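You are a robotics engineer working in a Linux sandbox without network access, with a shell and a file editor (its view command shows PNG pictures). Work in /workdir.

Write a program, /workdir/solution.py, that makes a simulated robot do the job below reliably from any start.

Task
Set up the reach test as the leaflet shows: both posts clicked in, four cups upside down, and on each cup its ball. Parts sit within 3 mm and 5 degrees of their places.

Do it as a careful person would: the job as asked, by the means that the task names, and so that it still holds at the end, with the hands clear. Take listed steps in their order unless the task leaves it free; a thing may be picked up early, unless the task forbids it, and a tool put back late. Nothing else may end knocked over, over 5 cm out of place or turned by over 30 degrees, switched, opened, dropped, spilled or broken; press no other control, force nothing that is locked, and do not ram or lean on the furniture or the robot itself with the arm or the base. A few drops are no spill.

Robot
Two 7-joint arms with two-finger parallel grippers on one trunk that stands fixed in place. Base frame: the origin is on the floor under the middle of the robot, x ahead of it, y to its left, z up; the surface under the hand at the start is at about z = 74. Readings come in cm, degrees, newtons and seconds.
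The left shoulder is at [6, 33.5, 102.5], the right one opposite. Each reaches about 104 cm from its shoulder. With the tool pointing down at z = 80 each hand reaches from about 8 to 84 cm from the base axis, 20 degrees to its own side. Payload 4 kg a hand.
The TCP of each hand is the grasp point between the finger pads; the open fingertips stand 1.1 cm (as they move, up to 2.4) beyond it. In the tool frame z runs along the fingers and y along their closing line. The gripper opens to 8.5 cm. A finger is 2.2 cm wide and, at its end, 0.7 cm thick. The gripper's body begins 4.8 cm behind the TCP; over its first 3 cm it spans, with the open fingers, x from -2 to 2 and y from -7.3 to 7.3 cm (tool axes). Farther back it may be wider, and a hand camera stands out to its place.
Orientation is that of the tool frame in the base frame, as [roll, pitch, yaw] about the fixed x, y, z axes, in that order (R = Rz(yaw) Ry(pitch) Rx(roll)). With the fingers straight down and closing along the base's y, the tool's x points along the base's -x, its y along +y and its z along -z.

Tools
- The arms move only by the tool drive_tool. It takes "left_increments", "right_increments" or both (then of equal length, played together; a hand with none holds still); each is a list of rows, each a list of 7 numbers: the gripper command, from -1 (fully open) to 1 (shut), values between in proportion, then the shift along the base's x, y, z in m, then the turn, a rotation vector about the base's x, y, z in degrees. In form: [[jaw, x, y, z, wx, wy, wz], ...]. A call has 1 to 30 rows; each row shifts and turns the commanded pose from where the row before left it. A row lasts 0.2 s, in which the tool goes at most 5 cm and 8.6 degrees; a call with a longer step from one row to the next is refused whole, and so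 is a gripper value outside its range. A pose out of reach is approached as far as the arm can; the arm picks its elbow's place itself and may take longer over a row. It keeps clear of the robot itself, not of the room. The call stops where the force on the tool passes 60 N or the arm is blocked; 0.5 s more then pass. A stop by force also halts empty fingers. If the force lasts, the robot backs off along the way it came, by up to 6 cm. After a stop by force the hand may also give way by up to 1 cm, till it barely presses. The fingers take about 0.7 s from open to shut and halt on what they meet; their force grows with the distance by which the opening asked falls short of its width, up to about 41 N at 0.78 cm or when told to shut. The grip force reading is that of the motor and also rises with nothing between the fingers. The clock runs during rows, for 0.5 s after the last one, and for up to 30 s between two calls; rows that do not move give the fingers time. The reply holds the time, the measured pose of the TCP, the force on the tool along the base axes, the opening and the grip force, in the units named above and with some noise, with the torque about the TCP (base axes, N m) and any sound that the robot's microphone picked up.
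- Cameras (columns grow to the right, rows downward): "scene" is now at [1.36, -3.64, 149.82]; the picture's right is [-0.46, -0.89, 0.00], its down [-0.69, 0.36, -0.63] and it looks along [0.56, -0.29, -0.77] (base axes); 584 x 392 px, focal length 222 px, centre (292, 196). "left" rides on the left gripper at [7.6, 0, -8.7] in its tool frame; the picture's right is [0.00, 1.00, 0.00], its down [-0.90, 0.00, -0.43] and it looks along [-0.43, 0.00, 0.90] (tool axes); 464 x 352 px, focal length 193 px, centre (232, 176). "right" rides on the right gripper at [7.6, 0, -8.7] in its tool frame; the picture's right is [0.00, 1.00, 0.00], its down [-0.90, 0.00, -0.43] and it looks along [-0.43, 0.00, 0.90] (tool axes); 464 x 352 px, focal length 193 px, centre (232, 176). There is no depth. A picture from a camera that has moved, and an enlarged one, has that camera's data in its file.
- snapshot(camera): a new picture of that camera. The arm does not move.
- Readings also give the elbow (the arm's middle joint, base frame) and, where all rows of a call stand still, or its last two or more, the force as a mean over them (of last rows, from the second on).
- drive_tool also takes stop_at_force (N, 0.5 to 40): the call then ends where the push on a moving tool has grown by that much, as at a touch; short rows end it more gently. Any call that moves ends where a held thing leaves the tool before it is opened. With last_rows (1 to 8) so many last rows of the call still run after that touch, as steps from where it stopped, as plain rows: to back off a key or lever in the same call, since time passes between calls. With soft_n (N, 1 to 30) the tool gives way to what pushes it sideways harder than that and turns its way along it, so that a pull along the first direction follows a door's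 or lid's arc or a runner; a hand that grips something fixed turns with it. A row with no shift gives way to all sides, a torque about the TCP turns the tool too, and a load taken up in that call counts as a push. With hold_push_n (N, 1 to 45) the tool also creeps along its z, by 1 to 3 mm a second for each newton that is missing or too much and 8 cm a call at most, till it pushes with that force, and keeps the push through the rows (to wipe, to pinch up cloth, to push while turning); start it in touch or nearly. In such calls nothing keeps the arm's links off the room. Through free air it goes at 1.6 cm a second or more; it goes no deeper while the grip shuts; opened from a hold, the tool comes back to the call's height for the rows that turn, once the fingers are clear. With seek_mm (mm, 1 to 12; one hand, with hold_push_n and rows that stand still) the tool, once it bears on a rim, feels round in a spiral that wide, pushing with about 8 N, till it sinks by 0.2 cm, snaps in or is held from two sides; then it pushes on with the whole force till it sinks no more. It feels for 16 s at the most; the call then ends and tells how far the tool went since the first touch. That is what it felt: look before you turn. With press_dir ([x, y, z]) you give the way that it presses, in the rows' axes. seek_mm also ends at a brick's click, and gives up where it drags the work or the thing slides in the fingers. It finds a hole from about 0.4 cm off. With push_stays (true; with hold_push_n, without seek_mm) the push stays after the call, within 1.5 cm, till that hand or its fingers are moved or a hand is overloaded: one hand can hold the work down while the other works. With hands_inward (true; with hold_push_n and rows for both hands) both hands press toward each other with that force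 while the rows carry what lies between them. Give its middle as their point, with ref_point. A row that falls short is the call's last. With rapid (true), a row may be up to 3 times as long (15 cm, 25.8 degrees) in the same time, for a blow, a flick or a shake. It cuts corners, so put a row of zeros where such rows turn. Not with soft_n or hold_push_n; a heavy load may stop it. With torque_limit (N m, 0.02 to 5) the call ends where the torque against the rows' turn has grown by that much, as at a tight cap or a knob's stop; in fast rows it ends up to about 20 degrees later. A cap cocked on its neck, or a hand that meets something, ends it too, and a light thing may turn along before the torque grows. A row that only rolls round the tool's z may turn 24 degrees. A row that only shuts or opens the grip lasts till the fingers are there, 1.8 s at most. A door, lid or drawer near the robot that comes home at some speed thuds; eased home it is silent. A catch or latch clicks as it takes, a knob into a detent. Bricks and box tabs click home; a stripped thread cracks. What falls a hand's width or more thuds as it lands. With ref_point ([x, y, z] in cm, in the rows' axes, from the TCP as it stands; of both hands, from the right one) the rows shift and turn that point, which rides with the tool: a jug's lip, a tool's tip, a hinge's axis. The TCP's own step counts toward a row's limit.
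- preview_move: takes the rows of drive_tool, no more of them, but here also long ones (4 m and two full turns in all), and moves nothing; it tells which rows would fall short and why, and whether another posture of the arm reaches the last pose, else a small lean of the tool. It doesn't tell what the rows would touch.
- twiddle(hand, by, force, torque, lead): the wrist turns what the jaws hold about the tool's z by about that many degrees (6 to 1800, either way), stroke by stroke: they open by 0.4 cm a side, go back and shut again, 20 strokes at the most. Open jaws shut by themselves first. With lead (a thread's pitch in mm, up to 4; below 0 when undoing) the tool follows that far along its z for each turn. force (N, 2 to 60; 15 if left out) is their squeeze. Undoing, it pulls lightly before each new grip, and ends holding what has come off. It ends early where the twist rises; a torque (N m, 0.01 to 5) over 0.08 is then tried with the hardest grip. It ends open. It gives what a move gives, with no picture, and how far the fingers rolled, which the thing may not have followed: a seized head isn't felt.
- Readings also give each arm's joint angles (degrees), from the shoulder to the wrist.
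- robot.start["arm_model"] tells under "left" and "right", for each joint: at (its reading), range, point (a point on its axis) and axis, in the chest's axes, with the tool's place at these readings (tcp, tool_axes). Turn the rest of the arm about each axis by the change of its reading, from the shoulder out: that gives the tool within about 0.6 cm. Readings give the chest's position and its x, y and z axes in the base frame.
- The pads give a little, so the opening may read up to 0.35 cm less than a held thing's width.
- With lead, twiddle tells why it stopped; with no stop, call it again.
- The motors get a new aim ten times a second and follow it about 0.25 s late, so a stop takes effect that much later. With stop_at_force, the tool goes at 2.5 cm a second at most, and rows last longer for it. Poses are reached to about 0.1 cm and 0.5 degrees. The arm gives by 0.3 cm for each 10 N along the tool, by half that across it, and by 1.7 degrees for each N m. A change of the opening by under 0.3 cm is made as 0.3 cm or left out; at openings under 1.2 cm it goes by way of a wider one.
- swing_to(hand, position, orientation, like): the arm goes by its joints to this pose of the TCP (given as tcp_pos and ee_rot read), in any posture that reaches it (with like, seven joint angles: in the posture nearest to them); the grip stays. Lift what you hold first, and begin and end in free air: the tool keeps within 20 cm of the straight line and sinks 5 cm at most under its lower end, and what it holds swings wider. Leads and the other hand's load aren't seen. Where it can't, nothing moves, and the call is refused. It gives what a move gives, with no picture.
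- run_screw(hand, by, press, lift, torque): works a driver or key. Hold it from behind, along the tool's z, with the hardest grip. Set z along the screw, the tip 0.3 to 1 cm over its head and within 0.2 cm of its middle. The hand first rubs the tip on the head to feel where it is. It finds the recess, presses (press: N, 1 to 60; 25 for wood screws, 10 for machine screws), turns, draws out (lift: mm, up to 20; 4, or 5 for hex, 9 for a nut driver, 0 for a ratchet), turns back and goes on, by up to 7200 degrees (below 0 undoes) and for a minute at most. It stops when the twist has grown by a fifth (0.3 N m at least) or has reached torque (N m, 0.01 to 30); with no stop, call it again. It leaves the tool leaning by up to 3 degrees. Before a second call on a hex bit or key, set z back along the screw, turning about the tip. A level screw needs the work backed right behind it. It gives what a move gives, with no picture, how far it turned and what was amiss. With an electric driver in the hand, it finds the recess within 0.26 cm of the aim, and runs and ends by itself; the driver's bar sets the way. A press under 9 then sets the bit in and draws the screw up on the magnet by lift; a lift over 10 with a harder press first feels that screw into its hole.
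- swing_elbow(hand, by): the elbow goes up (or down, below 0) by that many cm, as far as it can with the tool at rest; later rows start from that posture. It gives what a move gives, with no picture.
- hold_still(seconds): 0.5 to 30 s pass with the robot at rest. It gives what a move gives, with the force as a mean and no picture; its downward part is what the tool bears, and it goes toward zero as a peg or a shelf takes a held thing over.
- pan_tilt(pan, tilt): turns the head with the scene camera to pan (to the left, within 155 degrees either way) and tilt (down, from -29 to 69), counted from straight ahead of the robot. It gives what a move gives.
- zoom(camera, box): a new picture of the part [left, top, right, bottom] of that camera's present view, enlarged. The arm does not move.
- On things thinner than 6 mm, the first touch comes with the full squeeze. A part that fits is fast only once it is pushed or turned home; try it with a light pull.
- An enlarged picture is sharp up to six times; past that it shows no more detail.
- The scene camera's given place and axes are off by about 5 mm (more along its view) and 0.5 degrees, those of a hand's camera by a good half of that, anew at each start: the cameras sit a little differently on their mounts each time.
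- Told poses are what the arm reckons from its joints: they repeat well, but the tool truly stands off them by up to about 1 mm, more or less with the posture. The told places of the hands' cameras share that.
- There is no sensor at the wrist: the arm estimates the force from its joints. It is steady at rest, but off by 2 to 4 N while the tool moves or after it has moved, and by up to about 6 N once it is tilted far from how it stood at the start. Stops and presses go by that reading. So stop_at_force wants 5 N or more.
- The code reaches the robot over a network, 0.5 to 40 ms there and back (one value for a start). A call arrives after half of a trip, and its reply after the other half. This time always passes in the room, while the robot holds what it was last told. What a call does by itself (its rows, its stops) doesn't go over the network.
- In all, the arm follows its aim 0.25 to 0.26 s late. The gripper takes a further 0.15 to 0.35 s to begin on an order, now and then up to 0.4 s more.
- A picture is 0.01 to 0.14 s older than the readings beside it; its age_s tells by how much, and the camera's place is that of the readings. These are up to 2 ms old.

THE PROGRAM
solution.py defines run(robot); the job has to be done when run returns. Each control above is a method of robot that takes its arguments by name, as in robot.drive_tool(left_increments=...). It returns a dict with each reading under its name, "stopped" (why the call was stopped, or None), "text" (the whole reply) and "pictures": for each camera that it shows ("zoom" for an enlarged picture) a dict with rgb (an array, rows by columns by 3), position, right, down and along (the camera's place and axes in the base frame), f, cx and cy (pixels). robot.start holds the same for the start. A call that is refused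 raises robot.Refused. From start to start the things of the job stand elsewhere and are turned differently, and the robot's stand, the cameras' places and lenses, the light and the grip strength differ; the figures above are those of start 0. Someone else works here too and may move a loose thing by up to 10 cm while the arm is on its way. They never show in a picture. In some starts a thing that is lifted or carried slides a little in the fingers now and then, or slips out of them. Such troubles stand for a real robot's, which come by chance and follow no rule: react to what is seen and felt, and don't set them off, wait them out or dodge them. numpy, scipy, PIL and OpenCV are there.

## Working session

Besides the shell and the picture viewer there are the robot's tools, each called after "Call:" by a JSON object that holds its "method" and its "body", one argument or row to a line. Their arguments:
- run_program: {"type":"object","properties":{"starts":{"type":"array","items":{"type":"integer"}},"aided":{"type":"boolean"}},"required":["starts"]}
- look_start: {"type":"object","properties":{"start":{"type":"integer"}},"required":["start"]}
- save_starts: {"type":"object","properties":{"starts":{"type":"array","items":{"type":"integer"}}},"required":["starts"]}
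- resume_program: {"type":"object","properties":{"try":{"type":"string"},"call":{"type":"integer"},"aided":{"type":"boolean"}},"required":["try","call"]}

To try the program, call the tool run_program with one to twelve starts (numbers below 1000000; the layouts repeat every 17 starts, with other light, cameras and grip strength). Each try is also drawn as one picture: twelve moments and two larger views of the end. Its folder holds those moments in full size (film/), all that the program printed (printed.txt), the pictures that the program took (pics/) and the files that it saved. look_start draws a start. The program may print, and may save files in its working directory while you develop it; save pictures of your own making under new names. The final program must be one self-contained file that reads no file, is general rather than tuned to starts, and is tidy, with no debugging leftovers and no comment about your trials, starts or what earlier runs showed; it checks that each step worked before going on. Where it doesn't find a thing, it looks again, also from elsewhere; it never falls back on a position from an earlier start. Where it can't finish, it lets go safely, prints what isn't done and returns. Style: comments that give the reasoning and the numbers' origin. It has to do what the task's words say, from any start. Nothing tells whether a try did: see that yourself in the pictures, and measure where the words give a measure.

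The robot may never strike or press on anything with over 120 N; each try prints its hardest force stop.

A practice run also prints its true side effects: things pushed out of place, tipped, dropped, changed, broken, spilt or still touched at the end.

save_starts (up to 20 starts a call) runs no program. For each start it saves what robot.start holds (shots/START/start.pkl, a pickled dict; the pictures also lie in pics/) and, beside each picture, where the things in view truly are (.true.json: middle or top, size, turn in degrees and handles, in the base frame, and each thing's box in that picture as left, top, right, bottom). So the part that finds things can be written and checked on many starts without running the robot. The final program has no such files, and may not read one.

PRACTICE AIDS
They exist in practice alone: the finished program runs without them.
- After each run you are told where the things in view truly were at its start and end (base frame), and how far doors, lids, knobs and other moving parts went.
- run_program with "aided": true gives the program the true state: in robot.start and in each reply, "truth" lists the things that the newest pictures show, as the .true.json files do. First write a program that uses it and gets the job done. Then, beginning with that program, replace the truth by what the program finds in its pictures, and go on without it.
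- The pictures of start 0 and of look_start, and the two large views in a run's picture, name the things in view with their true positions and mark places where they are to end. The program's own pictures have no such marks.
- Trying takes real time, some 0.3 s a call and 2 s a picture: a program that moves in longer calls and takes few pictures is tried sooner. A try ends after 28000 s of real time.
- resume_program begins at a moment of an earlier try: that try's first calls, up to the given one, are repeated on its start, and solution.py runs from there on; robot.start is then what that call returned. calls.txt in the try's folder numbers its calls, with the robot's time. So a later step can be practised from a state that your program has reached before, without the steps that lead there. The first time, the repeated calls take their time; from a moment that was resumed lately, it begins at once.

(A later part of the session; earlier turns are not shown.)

```bash
cd /workdir; cat src/00_head.py src/10_kin.py src/15_shapes.py
```

```text
import re
from itertools import product

import cv2
import numpy as np
from scipy import ndimage
from scipy.spatial.distance import cdist
from scipy.spatial.transform import Rotation


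# ---------------------------------------------------------------- small geometry

def unit(v):
    v = np.asarray(v, float)
    return v / np.maximum(np.linalg.norm(v, axis=-1, keepdims=True), 1e-12)


def turn(rotvec):
    """Rotation matrix of a rotation vector in degrees."""
    return Rotation.from_rotvec(np.asarray(rotvec, float), degrees=True).as_matrix()


def turn_between(a, b):
    """Rotation vector (degrees, base axes) that takes orientation a to b."""
    return Rotation.from_matrix(b @ np.swapaxes(a, -1, -2)).as_rotvec(degrees=True)


def about(axis, degrees):
    """Rotation matrices about x (0), y (1) or z (2) for an array of angles."""
    t = np.radians(np.asarray(degrees, float))
    m = np.zeros(t.shape + (3, 3))
    i, j = (axis + 1) % 3, (axis + 2) % 3
    m[..., axis, axis] = 1
    m[..., i, i] = m[..., j, j] = np.cos(t)
    m[..., j, i] = np.sin(t)
    m[..., i, j] = -np.sin(t)
    return m


def pose(position, rotation=np.eye(3)):
    """4 x 4 pose, or an array of them."""
    position, rotation = np.asarray(position, float), np.asarray(rotation, float)
    m = np.zeros(np.broadcast_shapes(position.shape[:-1], rotation.shape[:-2]) + (4, 4))
    m[..., :3, :3], m[..., :3, 3], m[..., 3, 3] = rotation, position, 1
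    return m


def shifted(p, by):
    p = np.array(p)
    p[..., :3, 3] += by
    return p


def apply(p, points):
    """Points (n x 3) given in the frame of pose(s) p, in the outer frame."""
    return np.asarray(points, float) @ np.swapaxes(p[..., :3, :3], -1, -2) + p[..., None, :3, 3]


def between(a, b, fractions):
    """Poses on the straight move from a to b."""
    f = np.asarray(fractions, float)[:, None]
    return pose(a[:3, 3] + f * (b[:3, 3] - a[:3, 3]),
                turn(f * turn_between(a[:3, :3], b[:3, :3])) @ a[:3, :3])


def wrap(degrees, period=360):
    return (np.asarray(degrees) + period / 2) % period - period / 2


def angle(a, b):
    return np.degrees(np.arccos(np.clip(np.sum(unit(a) * unit(b), -1), -1, 1)))


UP = np.array([0.0, 0.0, 1.0])
POINT_DOWN = np.diag([-1.0, 1.0, -1.0])     # fingers down, camera on the robot's side


# ---------------------------------------------------------------- arm kinematics

class Arm:
    """Shoulder, elbow and wrist of one arm, from robot.start["arm_model"].

    The joints' side offsets (under 0.7 cm) are left out: this model only chooses postures and
    judges clearances; the robot itself solves for the exact pose.
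    """

    def __init__(self, model, chest):
        points, axes = np.array(model["point"]), unit(model["axis"])
        tcp, tool = np.array(model["tcp"]), np.array(model["tool_axes"]).T
        for j, at in enumerate(model["at"]):    # unwind to all-zero readings: arm straight up
            back = turn(-at * axes[j])
            points[j + 1:] = (points[j + 1:] - points[j]) @ back.T + points[j]
            axes[j + 1:] = axes[j + 1:] @ back.T
            tcp, tool = back @ (tcp - points[j]) + points[j], back @ tool
        self.sign = np.sign(axes.sum(1))
        self.shoulder = points[1] + chest
        self.upper, self.fore, self.hand = np.diff([points[1, 2], points[3, 2], points[5, 2], tcp[2]])
        self.tool = np.round(tool)
        self.low, self.high = np.array(model["range"], float).T
        # Keep joints 2, 4 and 6 bent, off their singular postures, and the camera off the forearm.
        self.low[1::2], self.high[5] = (2, 20, 4), 112

    def forward(self, q):
        """Elbow, wrist and tool pose for joint readings q (... x 7)."""
        a = np.asarray(q, float) * self.sign
        r = about(2, a[..., 0]) @ about(1, a[..., 1])
        elbow = self.shoulder + self.upper * r[..., 2]
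        r = r @ about(2, a[..., 2]) @ about(1, a[..., 3])
        wrist = elbow + self.fore * r[..., 2]
        r = r @ about(2, a[..., 4]) @ about(1, a[..., 5]) @ about(2, a[..., 6])
        return elbow, wrist, pose(wrist + self.hand * r[..., 2], r @ self.tool)

    def _circle(self, wrist):
        line = unit(wrist - self.shoulder)
        top = unit(UP - line * line[..., 2:])
        return line, top, np.cross(top, line)

    def swivel(self, q):
        """Where the elbow is on its circle: 0 at the top, positive to the left."""
        elbow, wrist, _ = self.forward(q)
        _, top, left = self._circle(wrist)
        out = elbow - self.shoulder
        return np.degrees(np.arctan2(np.sum(out * left, -1), np.sum(out * top, -1)))

    def inverse(self, tool, swivel):
        """Joint readings for tool pose(s), with joints 2, 4 and 6 bent forward; NaN out of reach."""
        wrist = tool[..., :3, 3] - self.hand * tool[..., :3, 2]
        reach = np.linalg.norm(wrist - self.shoulder, axis=-1, keepdims=True)
        line, top, left = self._circle(wrist)
        along = (self.upper ** 2 - self.fore ** 2 + reach ** 2) / (2 * reach)
        radius = np.sqrt(np.maximum(self.upper ** 2 - along ** 2, 0))
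        s = np.radians(np.asarray(swivel, float))[..., None]
        upper = along * line + radius * (np.cos(s) * top + np.sin(s) * left)
        angles, r = [], np.eye(3)
        for link in (upper, wrist - self.shoulder - upper, tool[..., :3, 2]):
            v = unit(np.einsum("...ji,...j->...i", r, link))
            angles += [np.degrees(np.arctan2(v[..., 1], v[..., 0])), angle(v, UP)]
            r = r @ about(2, angles[-2]) @ about(1, angles[-1])
        rest = np.swapaxes(r, -1, -2) @ tool[..., :3, :3] @ self.tool.T
        angles.append(np.degrees(np.arctan2(rest[..., 1, 0], rest[..., 0, 0])))
        return np.where(radius > 0, np.stack(angles, -1) * self.sign, np.nan)

    def slack(self, q):
        """Degrees left to the nearest end of a joint's range (-99 out of reach)."""
        return np.nan_to_num(np.minimum(q - self.low, self.high - q).min(-1), nan=-99)


# ---------------------------------------------------------------- the kit (cm, measured in pictures)

def lathe(profile, at=(0, 0), sides=48):
    """Corners of a convex solid of revolution from (radius, z) pairs."""
    a = np.arange(sides) * 2 * np.pi / sides
    return np.concatenate([np.c_[at[0] + r * np.cos(a), at[1] + r * np.sin(a), np.full(sides, z)]
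                           for r, z in profile])


def square(profile, at=(0, 0), bevel=0.06):
    """Corners of a square bar with bevelled edges from (half width, z) pairs."""
    return np.array([[at[0] + i * (r - bevel * k), at[1] + j * (r - bevel * (1 - k)), z]
                     for r, z in profile for i in (-1, 1) for j in (-1, 1) for k in (0, 1)])


class Shape:
    """A part as it stands when placed, z up. Its origin is the point on its axis where it is
    gripped, `foot` above its lower end; the other heights count from that end.

    width: between the pads; solids: convex pieces of what shows in the part's colour; bulk:
    (radius, from, to) cylinders that enclose it; rests: the tilts in which it can rest on the
    table; twins: the turns that leave it alike; seat: where the next part stands on it.
    """

    def __init__(self, kind, foot, width, solids, bulk, rests, twins, seat=0.0):
        self.kind, self.foot, self.width, self.rests, self.seat = kind, foot, width, rests, seat - foot
        self.twins = pose(np.zeros(3), twins.reshape(-1, 3, 3))
        self.solids = [solid - foot * UP for solid in solids]
        self.bulk = np.array(bulk, float) - [0, foot, foot]
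        self.hull = np.concatenate(self.solids)
        if kind == "cup":
            self.hull = np.r_[self.hull, lathe([(2.5, -foot)])]     # its white lip

    def resting(self, xy, level, heading=0.0, tilt=0.0, roll=0.0):
        r = about(2, heading) @ about(1, tilt) @ about(2, roll)
        return pose([xy[0], xy[1], level - (self.hull @ r[2]).min()], r)

    def distance(self, place, points):
        local = (points - place[:3, 3]) @ place[:3, :3]
        if self.kind == "ball":
            return np.linalg.norm(local, axis=-1) - self.foot
        radius, z = np.hypot(local[..., 0], local[..., 1]), local[..., 2]
        return np.min([box_distance(radius - r, np.maximum(low - z, z - high))
                       for r, low, high in self.bulk], 0)

    def spheres(self):
        """(x, y, z, radius) rows that cover the part."""
        if self.kind == "ball":
            return np.array([[0, 0, 0, self.foot]])
        rings = lathe([(r - 0.3, z) for r, low, high in self.bulk for z in (low + 0.2, high - 0.2)], sides=8)
        return np.c_[rings, np.full(len(rings), 0.5)]


def box_distance(*beyond):
    """Signed distance to a box, from how far points lie beyond its faces along each axis."""
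    beyond = np.array(beyond)
    return np.linalg.norm(np.maximum(beyond, 0), axis=0) + np.minimum(beyond.max(0), 0)


def post_shape(h):
    """A 2 cm peg, a 2.4 cm shank, a 5.4 cm disc and a cone that centres the cup. Lying, it rests on
    the disc's rim and the peg's end."""
    return Shape("post", h - 0.95, 5.38,
                 [square([(0.86, 0), (1.0, 0.15), (1.0, 1.25)], bevel=0.0),
                  square([(1.13, 1.25), (1.19, 1.31), (1.19, h - 1.1)]),
                  lathe([(2.36, h - 1.31), (2.69, h - 1.1), (2.69, h - 0.8)]),
                  lathe([(2.1, h - 0.8), (1.69, h)])],
                 [(1.6, 0, h - 1.4), (2.7, h - 1.4, h - 0.8), (2.1, h - 0.8, h)],
                 (0, 90 - np.degrees(np.arctan(1.7 / (h - 1.25))), 180),
                 about(2, (0, 90, 180, 270)), seat=h - 0.8)


def slants(rolls, leans):
    """Rolls x leans of turns: the top tipped toward -x, then turned about z."""
    return about(2, rolls)[:, None] @ about(1, -np.asarray(leans))


ROLLS = np.arange(0, 360, 15)
SHORT_POST, TALL_POST = post_shape(5.2), post_shape(8.6)
# The ball sinks about 0.1 cm into the dimple in the 4.5 cm cup's bottom.
CUP = Shape("cup", 3.2, 3.9, [lathe([(2.25, 0.15), (1.63, 4.28), (1.49, 4.5)])],
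            [(2.5, 0, 0.3), (2.25, 0.3, 1.5), (2.05, 1.5, 3), (1.85, 3, 4.5)], (0, 102, 180),
            about(2, ROLLS), seat=4.4)
BALL = Shape("ball", 2.0, 4.0, [lathe([(2 * np.sin(a), 2 - 2 * np.cos(a))
                                       for a in np.linspace(0, np.pi, 21)], sides=40)],
             [(2, 0, 4)], (0,), slants(ROLLS, range(-30, 61, 15)))

TABLE_LEVEL = 74.0      # as told; the calibration refines it
# The plate's frame: origin in the middle of its top, x away from the ruler, y to the left.
PLATE_HALF, PLATE_THICK, SOCKET_DEPTH = (7.0, 11.0), 1.2, 1.22
SOCKETS, BOSSES = [(3.3, 2.6), (3.3, -7.8)], [(-3.3, 7.8), (-3.3, -2.6)]
PLATE_SLAB = np.array([[i * PLATE_HALF[0], j * PLATE_HALF[1], z]
                       for i in (-1, 1) for j in (-1, 1) for z in (0, -PLATE_THICK)])
PLATE_BLUE = ([square([(1.38, 0.0), (1.44, 0.06), (1.44, 1.17), (1.38, 1.23)], at) for at in SOCKETS]
              + [lathe([(2.05, -0.03), (1.79, 0.68)], at) for at in BOSSES])


class Part:
    def __init__(self, name, shape, colour, seat):
        self.name, self.shape, self.colour = name, shape, colour
        self.seat = seat        # a place on the plate, or the part that it stands on
        self.pose = None        # where it was last seen
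        self.placed = False

    def goal(self, plate):
        if isinstance(self.seat, Part):
            return self.seat.goal(plate) @ pose((self.seat.shape.seat + self.shape.foot) * UP)
        return plate @ pose([*self.seat, self.shape.foot])


def leaflet_steps():
    """The parts in the order of the leaflet's steps 2 to 6."""
    tall = Part("tall post", TALL_POST, "blue", SOCKETS[1])
    short = Part("short post", SHORT_POST, "blue", SOCKETS[0])
    cups = {colour: Part(colour + " cup", CUP, colour, seat) for colour, seat in
            (("yellow", short), ("black", tall), ("red", BOSSES[0]), ("purple", BOSSES[1]))}
    balls = [Part(colour + " ball", BALL, colour, cups[cup]) for colour, cup in
             (("blue", "yellow"), ("pink", "black"), ("white", "red"), ("yellow", "purple"))]
    return [tall, short, *cups.values(), *balls]


# ---------------------------------------------------------------- the robot's bulk

FULL_OPEN = 8.53
CAMERA = pose([7.6, 0, -8.7], np.array([[0, 1, 0], [-0.903, 0, -0.43], [-0.43, 0, 0.903]]).T)


def fingertip(opening):
    """How far the tips stand beyond the TCP: they swing on 5.7 cm links, from 1.1 when open."""
    return np.sqrt(5.715 ** 2 - (opening / 2 - 0.5) ** 2) - 3.23


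def hand_spheres(opening):
    """(x, y, z, radius) rows, tool frame, that cover the hand as the other hand's camera sees it."""
    y, tip = opening / 2, fingertip(opening)
    side = [(x, y + 0.35, tip - 0.33, 0.37) for x in (-0.8, -0.27, 0.27, 0.8)]                  # pad
    side += [(x, y + 0.6, tip - z, 0.65) for x in (-0.55, 0.55) for z in (1.1, 1.9, 2.7, 3.5)]
    for t in np.linspace(0, 1, 5):                                                              # links
        side += [(x, y + 2.4 + t * (3.5 - y), tip - 5.2 - 4.5 * t, 1.0) for x in (-0.6, 0.6)]
        side += [(x, y + 0.8 + t * (0.5 - y), tip - 4.4 - t * (3.1 + tip), 0.9) for x in (-1.1, 0, 1.1)]
    side += [(0, 1.2, -6.8, 2.1), (0, 2.6, -8.6, 2.1),                                          # palm
             (-4.6, 0.8, -9.6, 2.0), (-4.6, 0.8, -11, 2.0), (5.9, 3, -15.2, 1.9)]               # boxes
    middle = [(8.1, 0, -9.9, 2.1), (5.2, 0, -11.4, 1.0), (5.9, 0, -15.2, 1.9)]                  # cameras
    middle += [(0, 0, z, 4.0) for z in (-12.5, -15.5, -19, -23, -27)]                           # wrist
    return np.r_[side, np.array(side) * [1, -1, 1, 1], middle]


def arm_spheres(arm, q):
    """Centres (... x n x 3) and radii of spheres that cover the links from the upper arm to the wrist."""
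    elbow, wrist, _ = arm.forward(q)
    centres = ([arm.shoulder + t * (elbow - arm.shoulder) for t in (0.2, 0.4, 0.6, 0.8)]
               + [elbow + t * (wrist - elbow) for t in (0, 0.25, 0.5, 0.75, 1)])
    return np.stack(centres, -2), np.array([5.5, 5.5, 5.5, 6.5, 8.0, 6.5, 5.0, 5.0, 6.0])
```

```bash
cd /workdir; cat src/60_job.py
```

```text
# ---------------------------------------------------------------- the job

class Job:
    def __init__(self, robot):
        self.link = Link(robot)
        self.hands = [Hand(self.link, side) for side in ("left", "right")]
        self.head = Camera(self.link, "scene")
        self.parts = leaflet_steps()
        self.planner = Planner(self.hands, self.parts)
        self.level, self.plate, self.wide = TABLE_LEVEL, None, None

    # ------------------------------------------------------------ looking

    def screen(self, view, part=None, plate=False):
        """Mark in a view what hides this part (or the plate), or can't be told from it by colour."""
        view.hidden[:] = 0
        for hand in self.hands:
            spheres = hand_spheres(hand.opening)
            view.hide_spheres(apply(hand.tool, spheres[:, :3]), spheres[:, 3])
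            view.hide_spheres(*arm_spheres(hand.arm, hand.joints))
        if part is None and not plate:
            return view
        if part is not None and part.colour == "blue":
            view.hidden |= view.silhouette(PLATE_BLUE, self.plate, 0.1)
        depth = np.inf if plate or part.pose is None else np.linalg.norm(part.pose[:3, 3] - view.pose[:3, 3])
        for other in self.parts:
            if other is not part and other.pose is not None and (
                    np.linalg.norm(other.pose[:3, 3] - view.pose[:3, 3]) < depth or other.colour == part.colour):
                view.hidden |= view.silhouette(other.shape.solids, other.pose, 0.15)
        return view

    def locate(self, view, part, reach, headings=(0,)):
        """Refit a part near where it was last seen: (pose, support, visible)."""
        self.screen(view, part)
        return max((fit_resting([view], part.shape.solids, part.colour,
                                part.pose @ pose(np.zeros(3), about(2, heading)), reach) for heading in headings),
                   key=lambda result: result[1])

    def search(self, view):
        """Check the loose parts against a view, and seek those that aren't where they were."""
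        for part in self.parts:
            if not part.placed and part.pose is not None:
                place, support, visible = self.locate(view, part, 0.5)
                if visible > 0.4 and (support < 0.65 or np.linalg.norm((place - part.pose)[:3, 3]) > 0.4):
                    part.pose = None
        missing = [part for part in self.parts if part.pose is None]
        while missing:
            # Of parts that share a colour, the clearest match goes first and is then masked out.
            (quality, place), part = max(((find_part(self.screen(view, part), part, self.planner.room), part)
                                          for part in missing if part.colour == missing[0].colour),
                                         key=lambda result: result[0][0])
            part.pose = place
            missing.remove(part)

    def seek(self, part):
        """Look for a lost part all over the table: from the head, then from close by with the hands."""
        spots = [np.array([x, y, self.level]) for y in (-10, -36, 16, 42) for x in (70, 40)]
        for by_hand, spot in product((False, True), spots):
            if by_hand:
                hand = self.hands[int(spot[1] < 0)]
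                try:
                    self.park(self.hands[self.hands[0] is hand])
                    self.look_at(hand, spot, 35, 0, 15)
                except Trouble:
                    continue
            view = hand.camera.snapshot() if by_hand else self.head.zoom([spot], 18)
            part.pose = find_part(self.screen(view, part), part, self.planner.room)[1]
            if part.pose is not None:
                return
        raise Trouble("it is nowhere to be seen")

    def survey(self):
        """With both arms aside, map the room and the parts anew from the head."""
        for hand in self.hands:
            self.park(hand)
        self.wide = self.wide or self.head.snapshot()
        if self.plate is None:
            self.plate = find_plate(self.wide, self.level)
            if self.plate is None:
                raise Trouble("the plate isn't in sight")
        view = self.head.zoom(apply(self.plate, [[30, 30, 0], [30, -38, 0], [-26, 28, 0], [-26, -38, 0]]), 2)
        views = [self.screen(view), self.screen(self.wide)]
        room = self.planner.room = Room(views, self.level, self.plate)
        self.check_placed()
        self.search(view)
        for view in views:
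            self.screen(view).hidden |= view.silhouette([PLATE_SLAB, *PLATE_BLUE], self.plate, 0.7)
            for part in self.parts:
                if part.pose is not None:
                    view.hidden |= view.silhouette([part.shape.hull], part.pose, 0.7)
        room.add_clutter(views)

    def check_placed(self):
        """See that the top of each stack is in its place; what bears it must then be right too."""
        placed = [part for part in self.parts if part.placed]
        if not placed:
            return
        view = self.head.zoom(np.concatenate([apply(part.pose, part.shape.hull) for part in placed]), 2)
        for part in reversed(placed):
            if not any(other.placed and other.seat is part for other in placed):
                place, support, visible = self.locate(view, part, 0.4)
                if visible > 0.25 and (support < 0.5 or not self.in_place(part, place, 0.3)):
                    print(f"The {part.name} isn't seen in its place.")
                    part.placed, part.pose = False, place if support > 0.5 else None

    def in_place(self, part, place, tolerance):
        goal = part.goal(self.plate)
        return (np.linalg.norm(place[:3, 3] - goal[:3, 3]) < tolerance
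                and (part.shape is BALL or angle(place[:3, 2], UP) < 4))

    # ------------------------------------------------------------ getting ready

    def park(self, hand):
        """Ahead of its shoulder, above the leaflet's height and out of the head's view of the table."""
        target = pose([52, 34 * hand.outward, self.level + 40], about(2, 60 * hand.outward) @ POINT_DOWN)
        if np.linalg.norm(hand.tool[:3, 3] - target[:3, 3]) > 1:
            self.planner.go(hand, target, 0)

    def look_at(self, hand, point, distance, roll, lean):
        """Bring the hand's camera to face a point from this distance, about so rolled and leant."""
        turns = (slants(ROLLS, LEANS) @ POINT_DOWN).reshape(-1, 3, 3)
        # 8 degrees off the tool's z is the middle of the view that the fingers leave free.
        tools = pose(point - turns @ (CAMERA[:3, 3] + distance * about(1, -8)[:, 2]), turns)
        cost, swivel = self.planner.rate(hand, tools, FULL_OPEN - PLAY, rise=0)
        cost += (wrap(np.repeat(ROLLS, len(LEANS)) - roll) / 25) ** 2 + ((lean_of(tools) - lean) / 10) ** 2
        if not np.isfinite(cost.min()):
            raise Trouble("no posture to look from")
        self.planner.go(hand, tools[cost.argmin()], swivel[cost.argmin()])

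    def calibrate(self):
        """Fit the plate's place and the three cameras' mounts to views of its four seats.

        Seen with the tool rolled and leant in different ways, a mount's error moves the seats about
        while the plate's own place doesn't.
        """
        seats, views = np.concatenate(PLATE_BLUE), {}
        for k, hand in enumerate(self.hands):
            for roll, lean in ((60, 0), (150, 0), (75, 40), (0, 40)):
                self.look_at(hand, self.plate[:3, 3], 27, roll * hand.outward, lean)
                views[self.screen(hand.camera.zoom(apply(self.plate, seats), 4), plate=True)] = k
            self.park(hand)
        found = [place for place in (find_plate(view, self.level) for view in list(views)[::3])
                 if place is not None]
        if not found:
            raise Trouble("the hands' cameras don't show the plate")
        rough = pose(np.median(found, 0)[:3, 3], found[0][:3, :3])

        def plate(x):
            return pose(rough[:3, 3] + x[:3], about(2, x[3]) @ rough[:3, :3])

        def mount(x, k):
            return nudge(x[4 + 6 * k:10 + 6 * k])

        error = np.array([0.5, 0.5, 0.8, 0.5, 0.5, 0.5])    # as told for the head; a good half for a hand
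        x, support, _ = fit(list(views), PLATE_BLUE, "blue",
                            lambda x, view: np.linalg.inv(view.told @ mount(x, views[view])) @ plate(x),
                            np.r_[1, 1, 0.3, 2, 0.6 * error, 0.6 * error], 1.2)
        view = self.screen(self.head.zoom(apply(self.plate, seats), 4), plate=True)
        offset = np.r_[(plate(x) - self.plate)[:3, 3] @ view.told[:3, :3], 0, 0, 0]
        y, head_support, _ = fit([view], PLATE_BLUE, "blue",
                                 lambda y, view: np.linalg.inv(view.told @ nudge(y)) @ plate(x), error, 1.0, offset)
        if min(support, head_support) < 0.6:
            raise Trouble("the views of the plate don't agree")
        for k, hand in enumerate(self.hands):
            hand.camera.mount = mount(x, k)
        self.head.mount, self.plate, self.wide = nudge(y), plate(x), None
        self.level = self.plate[2, 3] - PLATE_THICK
        for part in self.parts:
            part.pose = None

    # ------------------------------------------------------------ picking up

    def goals(self, part):
        return part.goal(self.plate) @ part.shape.twins

    def approach(self, part):
        """Hover over the part with a grasp that suits its seat or, if none does, a free place.
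        Returns the hand, the grasp and whether it suits the seat."""
        for _ in range(4):
            cost, hand, tool, swivel = self.planner.best_picking(part, self.goals(part), True)
            direct = cost < 15      # easy ones cost about 5; gaps of 2 or 3 mm bring it to 15
            if not direct:
                other = self.planner.best_picking(part, self.planner.free_places(part), False)
                direct = cost <= other[0] + 5
                if not direct:
                    cost, hand, tool, swivel = other
            if hand is None:
                raise Trouble("there is no room to grasp it")
            self.park(self.hands[self.hands[0] is hand])
            hand.grip(part.shape.width + PLAY)
            self.planner.go(hand, shifted(tool, HOVER * UP), swivel)
            before = part.pose
            upright = abs(before[2, 2]) > 0.9
            # From the head, a standing post's disc hides how its peg is turned.
            headings = (0, 30, -30) if upright and part.shape.kind == "post" else (0,)
            view = hand.camera.zoom(apply(before, part.shape.hull), 2)
            part.pose, support, visible = self.locate(view, part, 0.8, headings)
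            if support < 0.55 or visible < 0.3:
                part.pose = None
                part.pose = find_part(self.screen(hand.camera.snapshot(), part), part, self.planner.room)[1]
                if part.pose is None:
                    raise Trouble("it is no longer where it was")
            elif np.linalg.norm((part.pose - before)[:3, 3]) < 0.7:
                spin = np.eye(3) if upright else part.pose[:3, :3] @ before[:3, :3].T
                return hand, pose(part.pose[:3, 3] + spin @ (tool - before)[:3, 3], spin @ tool[:3, :3]), direct
        raise Trouble("it isn't seen in one place twice")

    def pick(self, hand, part, tool):
        hand.move(shifted(tool, HOVER * UP))
        hand.move(tool, stop_at_force=8)
        place, support, _ = self.locate(hand.camera.zoom(apply(part.pose, part.shape.hull), 1.5), part, 0.5)
        if support < 0.5 or np.linalg.norm(place[:3, 3] - part.pose[:3, 3]) > 0.5:
            raise Trouble("it isn't between the fingers")
        hand.grip(part.shape.width - 0.4 if part.shape is CUP else 0)
        if not hand.grips(part):
            raise Trouble(f"the fingers closed to {hand.opening:.1f} cm")
        hand.part, hand.in_hand = part, held_as(part, hand.tool)
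        hand.move(shifted(hand.tool, HOVER * UP))

    # ------------------------------------------------------------ putting down

    def measure_held(self, hand, view):
        """Update the held part's pose in the hand: it may have slid or pivoted between the pads."""
        part, tool, before = hand.part, hand.tool, hand.in_hand
        part.pose = tool @ before
        self.screen(view, part)

        def held(x):
            return pose(before[:3, 3] + x[:3], turn(x[3:]) @ before[:3, :3])

        for reach in (0.4, 1.2):
            x, support, visible = fit([view], part.shape.solids, part.colour,
                                      lambda x, view: np.linalg.inv(view.pose) @ tool @ held(x),
                                      np.array([1, 0.25, 1, 10, 15, 10]) * reach, reach)
            if support > 0.7 and visible > 0.2:
                hand.in_hand = pose(held(x)[:3, 3], POINT_DOWN) if part.shape is BALL else held(x)
                part.pose = tool @ hand.in_hand
                return
        raise Trouble("it isn't seen in the hand")

    def seat_offset(self, view, part):
        """How far the seat shows from where it should be: what is left of the arm's and camera's errors."""
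        if isinstance(part.seat, Part):
            solids, colour, place = part.seat.shape.solids, part.seat.colour, part.seat.pose
            self.screen(view, part.seat)
        else:
            solids, colour, place = [PLATE_BLUE[(SOCKETS + BOSSES).index(part.seat)]], "blue", self.plate
            self.screen(view, plate=True)
        x, support, visible = fit([view], solids, colour,
                                  lambda x, view: np.linalg.inv(view.pose) @ shifted(place, x), [0.1, 0.1, 0.1], 0.3)
        if support < 0.5 and visible > 0.3:
            raise Trouble("its seat isn't as it should be")
        return x

    def carry(self, hand, goals):
        """Bring the held part over the easiest of the goal poses, and return that one."""
        cost, goal, swivel = self.planner.best_placing(hand, hand.part, hand.in_hand, goals)
        if not np.isfinite(cost):
            raise Trouble("no room for the hand to put it there")
        self.planner.go(hand, shifted(goal @ np.linalg.inv(hand.in_hand), HOVER * UP), swivel)
        return goal

    def aligned(self, hand, goal):
        """The tool pose that puts the held part at the goal; a round part isn't turned about its axis."""
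        now = hand.tool @ hand.in_hand
        if hand.part.shape is CUP:
            spin = turn_between(goal[:3, :3], now[:3, :3]) @ goal[:3, 2]
            goal = goal @ pose(np.zeros(3), about(2, spin))
        return goal @ np.linalg.inv(hand.in_hand)

    def release(self, hand):
        part, hand.part = hand.part, None
        part.pose = hand.tool @ hand.in_hand
        hand.grip(part.shape.width + PLAY)
        hand.move(shifted(hand.tool, HOVER * UP))

    def set_down(self, hand, look=True):
        part = hand.part
        goal = self.carry(hand, self.planner.free_places(part))
        if look:
            self.measure_held(hand, hand.camera.zoom(apply(hand.tool @ hand.in_hand, part.shape.hull), 1.5))
        tool = self.aligned(hand, goal)
        hand.move(shifted(tool, HOVER * UP))
        hand.line(tool, stop_at_force=6)
        self.release(hand)

    def put_on_seat(self, hand):
        part = hand.part
        goal = self.carry(hand, self.goals(part))
        height = 3.0 + SOCKET_DEPTH * (part.shape.kind == "post")
        hand.move(shifted(self.aligned(hand, goal), height * UP))
        for _ in range(5):
            points = np.r_[apply(hand.tool @ hand.in_hand, part.shape.hull),
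                           apply(shifted(goal, -part.shape.foot * UP), lathe([(2.7, 0), (2.7, -2)]) @ goal[:3, :3])]
            view = hand.camera.zoom(points, 1)
            self.measure_held(hand, view)
            seat = shifted(goal, self.seat_offset(view, part))
            tool = self.aligned(hand, seat)
            above, before = shifted(tool, height * UP), hand.tool
            hand.move(above)
            if (np.linalg.norm(above[:3, 3] - before[:3, 3]) > 0.4
                    or np.linalg.norm(turn_between(before[:3, :3], above[:3, :3])) > 4):
                continue
            if part.shape.kind == "post":
                seated = self.click_in(hand, tool)
            else:
                hand.line(tool, 1.0, stop_at_force=6)
                self.measure_held(hand, hand.camera.zoom(apply(tool @ hand.in_hand, part.shape.hull), 1))
                seated = self.in_place(part, shifted(part.pose, goal[:3, 3] - seat[:3, 3]), 0.2)
            if seated:
                self.release(hand)
                part.placed, part.pose = True, goal
                return
            hand.move(shifted(hand.tool, height * UP))
        raise Trouble("it doesn't settle on its seat")

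    def click_in(self, hand, home):
        """Slide the peg into its socket and press it home; tells whether it clicked and holds."""
        clicks, down = self.link.clicks, [0, 0, -1]
        hand.move(shifted(home, (SOCKET_DEPTH + 0.4) * UP), 1.0)
        hand.line(shifted(home, 0.2 * UP), 0.2, stop_at_force=8)
        if hand.height(home) > SOCKET_DEPTH / 2:        # it stands on the rim
            hand.drive(20, hold_push_n=20, seek_mm=3, press_dir=down)
        for force in (20, 28, 36):
            if self.link.clicks == clicks and hand.height(home) < SOCKET_DEPTH / 2:
                hand.drive(10, hold_push_n=force, press_dir=down)
        if self.link.clicks == clicks:
            return False
        # Ease off, then pull lightly: a post that is home takes about 20 N to come out.
        pressed = hand.tool
        for _ in range(2):
            hand.line(shifted(pressed, 1.2 * UP), 0.1, stop_at_force=6)
        return hand.height(pressed) < 0.3

    # ------------------------------------------------------------ the whole

    def transfer(self, part):
        if part.pose is None:
            self.seek(part)
        hand, tool, direct = self.approach(part)
        if part.shape.kind != "post" and self.in_place(part, part.pose, 0.2):
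            part.placed = True
            return
        self.pick(hand, part, tool)
        if direct:
            self.put_on_seat(hand)
        else:
            self.set_down(hand)

    def let_go(self):
        """After a trouble: put down what is still held, open the fingers and come up from the table."""
        for hand in self.hands:
            try:
                if hand.part is not None and hand.grips(hand.part):
                    hand.move(shifted(hand.tool, 3 * UP))
                    self.set_down(hand, look=False)
            except Trouble as trouble:
                print(f"Putting the {hand.part.name if hand.part else 'part'} aside: {trouble}.")
                if hand.part is not None and hand.grips(hand.part):
                    hand.line(shifted(hand.tool, (self.level + 2 - hand.tool[2, 3]) * UP), stop_at_force=6)
            if hand.part is not None:
                hand.part.pose, hand.part = None, None
            if hand.tool[2, 3] < self.level + 20:
                hand.grip(hand.opening + PLAY)
                hand.line(shifted(hand.tool, HOVER * UP), stop_at_force=15)

    def prepare(self):
        self.link.call("pan_tilt", pan=-12, tilt=52)
        self.planner.room = Room([self.screen(self.head.snapshot())], self.level)
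        self.survey()
        self.calibrate()

    def work(self):
        """Always take the first part that isn't in its place, so that anything undone is done again."""
        tries = dict.fromkeys([None, *self.parts], 0)
        while max(tries.values()) < 8:
            part = None
            try:
                self.survey()
                part = next((part for part in self.parts if not part.placed), None)
                if part is None:
                    return
                self.transfer(part)
            except Trouble as trouble:
                print(f"{part.name if part else 'Survey'}: {trouble}.")
                self.let_go()
            tries[part] += 1

    def run(self):
        self.prepare()
        self.work()


def run(robot):
    Job(robot).run()
```

```bash
cd /workdir; cat src/20_view.py src/30_room.py src/35_find.py
```

```text
# ---------------------------------------------------------------- pictures

# Hue (degrees), saturation and value ranges, once a camera's gains make the table top WOOD.
WOOD = np.array([180, 155, 119]) / 255
COLOURS = {
    "blue": [((190, 235), (0.27, 1), (0.08, 9))],
    "red": [((-8, 14), (0.3, 1), (0.15, 9))],
    "pink": [((-40, -8), (0.25, 1), (0.2, 9))],
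    "purple": [((250, 312), (0.25, 1), (0.1, 9))],
    "yellow": [((37, 65), (0.6, 1), (0.2, 9))],
    "white": [((36, 110), (0, 0.23), (0.45, 9))],
    "black": [((-45, 315), (0, 0.5), (0, 0.24)), ((10, 60), (0.25, 1), (0, 0.33))],     # it mirrors the wood
    "grey": [((-45, 315), (0, 0.13), (0.28, 0.66))],
    "wood": [((22, 44), (0.21, 0.56), (0.27, 9))],
}


def sample(image, uv):
    """Bilinear samples of an image at pixel positions (... x 2); NaN outside it."""
    flat = uv.reshape(-1, 2).astype(np.float32)
    padded = np.resize(flat, (-(-len(flat) // 1024) or 1, 1024, 2))     # remap wants a small grid
    out = cv2.remap(image, padded, None, cv2.INTER_LINEAR, borderValue=(np.nan,) * 3)
    return out.reshape((-1,) + image.shape[2:])[:len(flat)].reshape(uv.shape[:-1] + image.shape[2:])


class View:
    """One picture with its camera: `told` as the robot gives it, `pose` with the mount's error."""

    def __init__(self, picture, gain=1.0, mount=np.eye(4)):
        axes = np.stack([picture["right"], picture["down"], picture["along"]], 1)
        self.told = pose(picture["position"], Rotation.from_matrix(axes).as_matrix())
        self.pose = self.told @ mount
        self.f, self.centre = picture["f"], np.array([picture["cx"], picture["cy"]]) - 0.5
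        self.rgb = cv2.GaussianBlur(np.float32(picture["rgb"] * (gain / 255)), (0, 0), 0.8)
        self.size = np.array(self.rgb.shape[1::-1])
        self.hidden = np.zeros(self.rgb.shape[:2], np.uint8)    # where something is in the way
        self._hsv = cv2.cvtColor(self.rgb, cv2.COLOR_RGB2HSV)
        self._hsv[..., 0] = wrap(self._hsv[..., 0] - 135) + 135
        self._masks = {}

    def mask(self, colour):
        if colour not in self._masks:
            self._masks[colour] = np.float32(np.any([cv2.inRange(self._hsv, *np.array(bounds, float).T)
                                                     for bounds in COLOURS[colour]], 0))
        return self._masks[colour]

    def pixels(self, in_camera):
        return self.centre + self.f * in_camera[..., :2] / np.maximum(in_camera[..., 2:], 0.5)

    def project(self, points):
        return self.pixels((np.asarray(points, float) - self.pose[:3, 3]) @ self.pose[:3, :3])

    def on_level(self, uv, z):
        """Where the pixels' rays meet the level z."""
        uv = np.asarray(uv, float)
        ray = np.concatenate([(uv - self.centre) / self.f, np.ones_like(uv[..., :1])], -1)
        ray = ray @ self.pose[:3, :3].T
        return self.pose[:3, 3] + ray * (z - self.pose[2, 3]) / np.minimum(ray[..., 2:], -1e-3)

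    def silhouette(self, solids, place, grow=0.0):
        """Mask of the pixels that convex solids at this place cover, grown by `grow` cm."""
        out = np.zeros(self.hidden.shape, np.uint8)
        for solid in solids:
            local = apply(np.linalg.inv(self.pose) @ place, solid)
            local = local[local[:, 2] > 0.5]
            if len(local) > 2:
                hull = cv2.convexHull(np.int32(np.round(self.pixels(local))))
                cv2.fillConvexPoly(out, hull, 1)
                if grow:
                    width = min(int(2 * grow * self.f / local[:, 2].mean()) + 1, 200)
                    cv2.polylines(out, [hull], True, 1, width)
        return out

    def hide_spheres(self, centres, radii):
        local = (centres - self.pose[:3, 3]) @ self.pose[:3, :3]
        across = unit(np.cross(local, UP + 1e-3))
        frames = np.stack([across, np.cross(unit(local), across), unit(local)], 1)
        for rim in local[:, None] + radii[:, None, None] * lathe([(1.05, 0)], sides=16) @ frames:
            if rim[:, 2].min() > 1:
                cv2.fillConvexPoly(self.hidden, np.int32(self.pixels(rim)), 1)

    def outline(self, solids, in_camera, spacing=4.0):
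        """Points (model frame) along the silhouette of convex solids, and their outward normals."""
        hulls = []
        for solid in solids:
            uv = np.float32(self.pixels(apply(in_camera, solid)))
            order = cv2.convexHull(uv, returnPoints=False)[:, 0]
            corners, step = uv[order], np.roll(uv[order], -1, 0) - uv[order]
            hulls.append((solid[order], corners, step, unit(step[:, ::-1] * [1, -1])))
        points, normals = [], []
        for k, (vertices, corners, step, outward) in enumerate(hulls):
            run = np.r_[0, np.cumsum(np.linalg.norm(step, axis=1))]
            at = np.interp(np.linspace(0, run[-1], int(np.clip(run[-1] / spacing, 12, 300)), False)
                           + 1e-3, run, np.arange(len(run)))
            side = np.minimum(at.astype(int), len(corners) - 1)
            part = (at - side)[:, None]
            uv = corners[side] + part * step[side]
            keep = np.ones(len(uv), bool)
            for _, other, _, out in hulls[:k] + hulls[k + 1:]:
                keep &= (uv @ out.T - np.sum(other * out, 1)).max(1) > 0.3
            points.append((vertices[side] * (1 - part) + np.roll(vertices, -1, 0)[side] * part)[keep])
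            normals.append(outward[side][keep])
        return np.concatenate(points), np.concatenate(normals)

    def edges(self, colour, uv, normals, reach, scale):
        """How far along each normal the colour ends (pixels, NaN if not within reach), and
        whether the place can be seen at all. `scale` is in pixels to a cm."""
        t = np.arange(-reach - 4.0, reach + 5)
        shown = np.where(self.hidden, np.float32(np.nan), self.mask(colour))
        inside = sample(shown, uv[:, None] + t[:, None] * normals[:, None])
        drop = np.nan_to_num(ndimage.correlate1d(inside, [1, 1, 1, 1, 0, -1, -1, -1, -1])[:, 4:-4]) / 4
        best = np.argmax(drop - 0.3 * np.abs(t[4:-4]) / reach, 1)
        rows = np.arange(len(uv))
        # Sheen and shade move the mask's border by up to 1 mm; the edge is the steepest step near it.
        blur = 1.5 + 0.06 * scale
        around = np.arange(-np.ceil(2 * blur) - 1, np.ceil(2 * blur) + 1.1, 0.5)
        near = t[4:-4][best][:, None] + around
        rgb = sample(self.rgb, uv[:, None] + near[..., None] * normals[:, None])
        step = np.nan_to_num(np.linalg.norm(rgb[:, 4:] - rgb[:, :-4], axis=-1))
        peak = np.argmax((step * np.exp(-(around[2:-2] / blur) ** 2 / 2))[:, 2:-2], 1) + 2
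        weight = np.maximum(step - 0.6 * step[rows, peak][:, None], 0) + 1e-9
        weight *= np.abs(np.arange(step.shape[1]) - peak[:, None]) <= 4
        offset = np.sum(weight * near[:, 2:-2], 1) / weight.sum(1)
        return np.where(drop[rows, best] > 0.6, offset, np.nan), np.isfinite(inside[:, reach:reach + 9]).all(1)


def fit(views, solids, colour, in_camera, spread, reach, start=0.0):
    """Fit a model's silhouette to the edges of its colour, in one or several views.

    in_camera(x, view) gives the model's pose in that camera for parameters x, which are expected
    within `spread` of zero. Edges are first sought `reach` cm around, then ever nearer.
    Returns x, the share of the visible outline that lies on an edge, and the share that is visible.
    """
    spread = np.asarray(spread, float)
    x = np.zeros(len(spread)) + start
    for cm in np.r_[reach, np.geomspace(reach, 0.1, 5)]:
        matches, visible, total = [], 0, 0
        for view in views:
            place = in_camera(x, view)
            points, normals = view.outline(solids, place)
            local = apply(place, points)
            uv, scale = view.pixels(local), view.f / max(np.median(local[:, 2]), 1)
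            window = int(np.clip(cm * scale, 3, 90))
            offset, seen = view.edges(colour, uv, normals, window + 2, scale)
            visible, total = visible + seen.sum(), total + len(seen)
            ok = np.isfinite(offset)
            matches.append((view, points[ok], normals[ok], np.sum(uv * normals, 1)[ok] + offset[ok],
                            np.full(ok.sum(), window / 4), np.full(ok.sum(), max(1.2, 0.09 * scale))))

        def misses(x):
            return np.concatenate([np.sum(v.pixels(apply(in_camera(x, v), p)) * n, 1) - at
                                   for v, p, n, at, _, _ in matches])

        noise = np.concatenate([m[4] for m in matches])
        for _ in range(3):
            miss = misses(x)
            slope = np.stack([(misses(x + d) - miss) * 1e3 for d in np.diag(spread) / 1e3], 1)
            # Cauchy weights; neighbouring points err alike, so 4 of them count as one.
            weight = 1 / (noise ** 2 + miss ** 2) / 4
            x = x - spread * np.linalg.solve(slope.T * weight @ slope + np.eye(len(x)),
                                             slope.T @ (weight * miss) + x / spread)
    on_edge = np.abs(misses(x)) < np.concatenate([m[5] for m in matches])
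    return x, min(on_edge.sum() / max(visible, 1), 1.0), visible / max(total, 1)


def nudge(x):
    """Pose from three shifts (cm) and three turns (degrees)."""
    return pose(x[:3], turn(x[3:6]))


def table_gain(picture, level):
    """Gains that turn this camera's view of the table top into WOOD."""
    view = View(picture)
    ahead = [[x, y, level] for x in range(30, 76) for y in range(-40, 31)]
    rgb = sample(view.rgb, view.project(ahead))
    r, g, b = rgb.T
    return WOOD / np.median(rgb[(r > 1.15 * b) & (g > 0.7 * r) & (g > 1.08 * b) & (r > 0.15)], 0)


# ---------------------------------------------------------------- the room

CELL = 0.25
GRID = np.stack(np.meshgrid(np.arange(10, 120, CELL), np.arange(-80, 70, CELL), indexing="ij"), -1)


def from_above(views, image_of, z):
    """A mask of each view redrawn on GRID at height z; later views fill in what earlier ones miss."""
    points = np.dstack([GRID, np.full(GRID.shape[:2], z)])
    out = np.full(GRID.shape[:2], np.nan)
    for view in views:
        out = np.where(np.isnan(out), sample(np.float32(image_of(view)), view.project(points)), out)
    return out > 0.5


def at_cells(grid, xy):
    return sample(np.float32(grid), (xy[..., ::-1] - GRID[0, 0, ::-1]) / CELL)


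def opened(mask, kernel):
    return cv2.morphologyEx(np.uint8(mask), cv2.MORPH_OPEN, np.uint8(kernel)) > 0


def patches(mask, area):
    """The connected patches of a GRID mask that are larger than `area` cm2."""
    count, labels, stats, _ = cv2.connectedComponentsWithStats(np.uint8(mask))
    return [labels == k for k in range(1, count) if stats[k, cv2.CC_STAT_AREA] * CELL ** 2 > area]


def filled(mask):
    return cv2.fillConvexPoly(np.zeros(mask.shape, np.uint8),
                              cv2.convexHull(cv2.findNonZero(np.uint8(mask))), 1) > 0


class Prism:
    """An obstacle with a footprint on GRID, a height and a lean away from the robot."""

    def __init__(self, footprint, level, height, lean=0.0):
        self.level, self.height, self.slope = level, height, np.tan(np.radians(lean))
        spacing = (CELL * np.cos(np.radians(lean)), CELL)
        self.across = np.float32(ndimage.distance_transform_edt(~footprint, spacing)
                                 if footprint.any() else np.full(footprint.shape, 99))

    def distance(self, points):
        height = points[..., 2] - self.level
        across = at_cells(self.across, points[..., :2] - height[..., None] * [self.slope, 0])
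        return box_distance(np.nan_to_num(across, nan=99), height - self.height)


class Room:
    """The table, the walls beside and behind it and what stands on it, from the head's pictures."""

    def __init__(self, views, level, plate=None):
        self.level, self.plate = level, plate
        wood = opened(from_above(views, lambda view: view.mask("wood"), level), np.ones((3, 3)))
        self.wood = np.any(patches(wood, 40), 0)
        self.table = filled(self.wood)
        # A wall rises from the table's right edge and one from its far edge: each edge is the
        # tangent, facing about that way, that passes nearest to the table's middle.
        spots = GRID[self.table][::7]
        self.walls = []
        for heading in (-90, 0):
            normals = about(2, heading + np.arange(-15, 15.1, 0.5))[:, :2, 0]
            extent = (spots @ normals.T).max(0)
            k = np.argmin(extent - normals @ spots.mean(0))
            self.walls.append((normals[k], extent[k]))
        # What hides the wood for 30 x 10 cm, in the table's far half, is a leaflet on its stand:
        # 27 cm high, it leans back by about 30 degrees.
        covered = self._unexplained(views) & (GRID[..., 0] > spots[:, 0].mean())
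        covered &= GRID @ self.walls[0][0] < self.walls[0][1]
        bars = [cv2.fillConvexPoly(np.zeros((91, 131), np.uint8),
                                   np.int32(cv2.boxPoints(((65, 45), (120, 40), heading))), 1)
                for heading in range(-24, 25, 4)]
        self.leaflets = np.any([opened(covered, bar) for bar in bars], 0)
        self.prisms = [Prism(self.leaflets, level, 28, lean=30)]

    def _unexplained(self, views):
        return ~self.wood & ~from_above(views, lambda view: view.hidden, self.level)

    def add_clutter(self, views):
        """Map all else that the views show on the table, outside their hidden areas."""
        free = self.table & ~self.leaflets
        # The grey ball holder is 1 cm high; the other kit's loose parts stay under 5 cm.
        grey = from_above(views, lambda view: view.mask("grey") * (view.hidden == 0), self.level + 1)
        flat = np.zeros_like(free)
        for patch in patches(opened(grey & free, np.ones((4, 4))), 15):
            flat |= filled(patch)
        other = free & self._unexplained(views) & ~ndimage.binary_dilation(flat, iterations=7)
        self.prisms[1:] = [Prism(flat, self.level, 1.1), Prism(opened(other, np.ones((5, 5))), self.level, 5)]

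    def plate_distance(self, points):
        local = (points - self.plate[:3, 3]) @ self.plate[:3, :3]
        x, y, z = np.moveaxis(local, -1, 0)
        return np.min([box_distance(abs(x) - PLATE_HALF[0], abs(y) - PLATE_HALF[1], z)]
                      + [box_distance(np.hypot(x - u, y - v) - 2.05, z - (1.25 if (u, v) in SOCKETS else 0.7))
                         for u, v in SOCKETS + BOSSES], 0)

    def distance(self, points):
        """From points to all but the table top and the kit's parts."""
        return np.min([extent - points[..., :2] @ normal for normal, extent in self.walls]
                      + [prism.distance(points) for prism in self.prisms]
                      + ([] if self.plate is None else [self.plate_distance(points)]), 0)

    def floor(self, point):
        """The level that a loose part at this point rests on."""
        on_plate = (np.abs(apply(np.linalg.inv(self.plate), [point])[0, :2]) < PLATE_HALF).all()
        return self.level + PLATE_THICK * on_plate

    def open_table(self, points):
        """Whether a loose part can be there; what seems to lie behind a leaflet's foot is print."""
        return at_cells(self.table & ~self.leaflets, points[..., :2]) > 0.5


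# ---------------------------------------------------------------- finding things

def fit_resting(views, solids, colour, place, reach):
    """Refine the pose of a resting thing: it may have slid and turned, but hardly risen or tipped."""
    def moved(x):
        return pose(place[:3, 3] + x[:3], turn(x[3:]) @ place[:3, :3])

    x, support, visible = fit(views, solids, colour, lambda x, view: np.linalg.inv(view.pose) @ moved(x),
                              [reach, reach, 0.2 * reach, 2 * reach, 2 * reach, 15], reach)
    return moved(x), support, visible


def find_plate(view, level):
    """The plate, by its four blue seats on grey. Its ruler faces the worker."""
    top = level + PLATE_THICK
    blue = np.float32(from_above([view], lambda v: v.mask("blue"), top + 0.6))
    grey = np.float32(from_above([view], lambda v: v.mask("grey"), top))
    offsets = np.stack(np.mgrid[-56:57, -56:57], -1) * CELL
    best = (0, None)
    for heading in range(-45, 46, 3):
        local = offsets @ about(2, heading)[:2, :2]
        gap = np.linalg.norm(local[:, :, None] - (SOCKETS + BOSSES), axis=-1).min(-1)
        seats, slab = gap < 1.7, (gap > 2.6) & (np.abs(local) < PLATE_HALF).all(-1)
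        score = cv2.filter2D(blue, -1, seats / seats.sum()) * cv2.filter2D(grey, -1, slab / slab.sum())
        cell = np.unravel_index(score.argmax(), score.shape)
        if score[cell] > best[0]:
            best = (score[cell], pose([*GRID[cell], top], about(2, heading)))
    if best[0] < 0.25:
        return None
    place, support, _ = fit_resting([view], PLATE_BLUE, "blue", best[1], 0.6)
    heading = np.degrees(np.arctan2(place[1, 0], place[0, 0]))
    return pose(view.on_level(view.project(place[:3, 3]), top), about(2, heading)) if support > 0.5 else None


def find_part(view, part, room):
    """The best match for a loose part in any of its ways to rest: (quality from 0 to 1, pose)."""
    shape, seen = part.shape, view.hidden == 0
    mask = view.mask(part.colour)
    votes = (2 * mask - 1) * seen
    pixels = np.dstack(np.indices(mask.shape)[::-1])
    possible = seen & room.open_table(view.on_level(pixels, room.level + 2))
    _, _, stats, middles = cv2.connectedComponentsWithStats(np.uint8(mask * possible))
    matches = []
    for (left, top, width, height, area), middle in zip(stats[1:], middles[1:]):
        spot = view.on_level(middle, room.level + 2)
        scale = view.f / np.linalg.norm(spot - view.pose[:3, 3])
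        if area < 3 * scale ** 2:
            continue
        for tilt in shape.rests:
            lying = 0 < tilt < 180
            for heading in range(0, 360, 15) if lying else (0, 30, 60) if shape.kind == "post" else (0,):
                place = shape.resting(spot, room.floor(spot), heading, tilt)
                # Slide its silhouette over the patch: its colour inside, other colours in a ring around.
                inside = view.silhouette(shape.solids, place)
                ring = view.silhouette(shape.solids, place, 0.5) - inside
                if not (inside.any() and ring.any()):
                    continue
                x, y, w, h = cv2.boundingRect(ring)
                template = np.float32(inside[y:y + h, x:x + w] / inside.sum()
                                      - ring[y:y + h, x:x + w] / ring.sum()) / 2
                origin = view.project(place[:3, 3]) - [x, y]
                window = cv2.warpAffine(votes, np.float32([[1, 0, int(origin[0]) - left],
                                                           [0, 1, int(origin[1]) - top]]), (width + w, height + h))
                _, score, _, at = cv2.minMaxLoc(cv2.matchTemplate(window, template, cv2.TM_CCORR))
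                place[:3, 3] = view.on_level(np.add(at, [left, top]) + origin % 1, place[2, 3])
                matches.append((score, place))
    results = [(0.0, None)]
    for score, place in sorted(matches, key=lambda match: -match[0])[:5]:
        place, support, visible = fit_resting([view], shape.solids, part.colour, place, 0.6)
        if score + support > 1 and visible > 0.35 and room.open_table(place[:3, 3]):
            results.append(((score + support) / 2, place))
    return max(results, key=lambda result: result[0])
```

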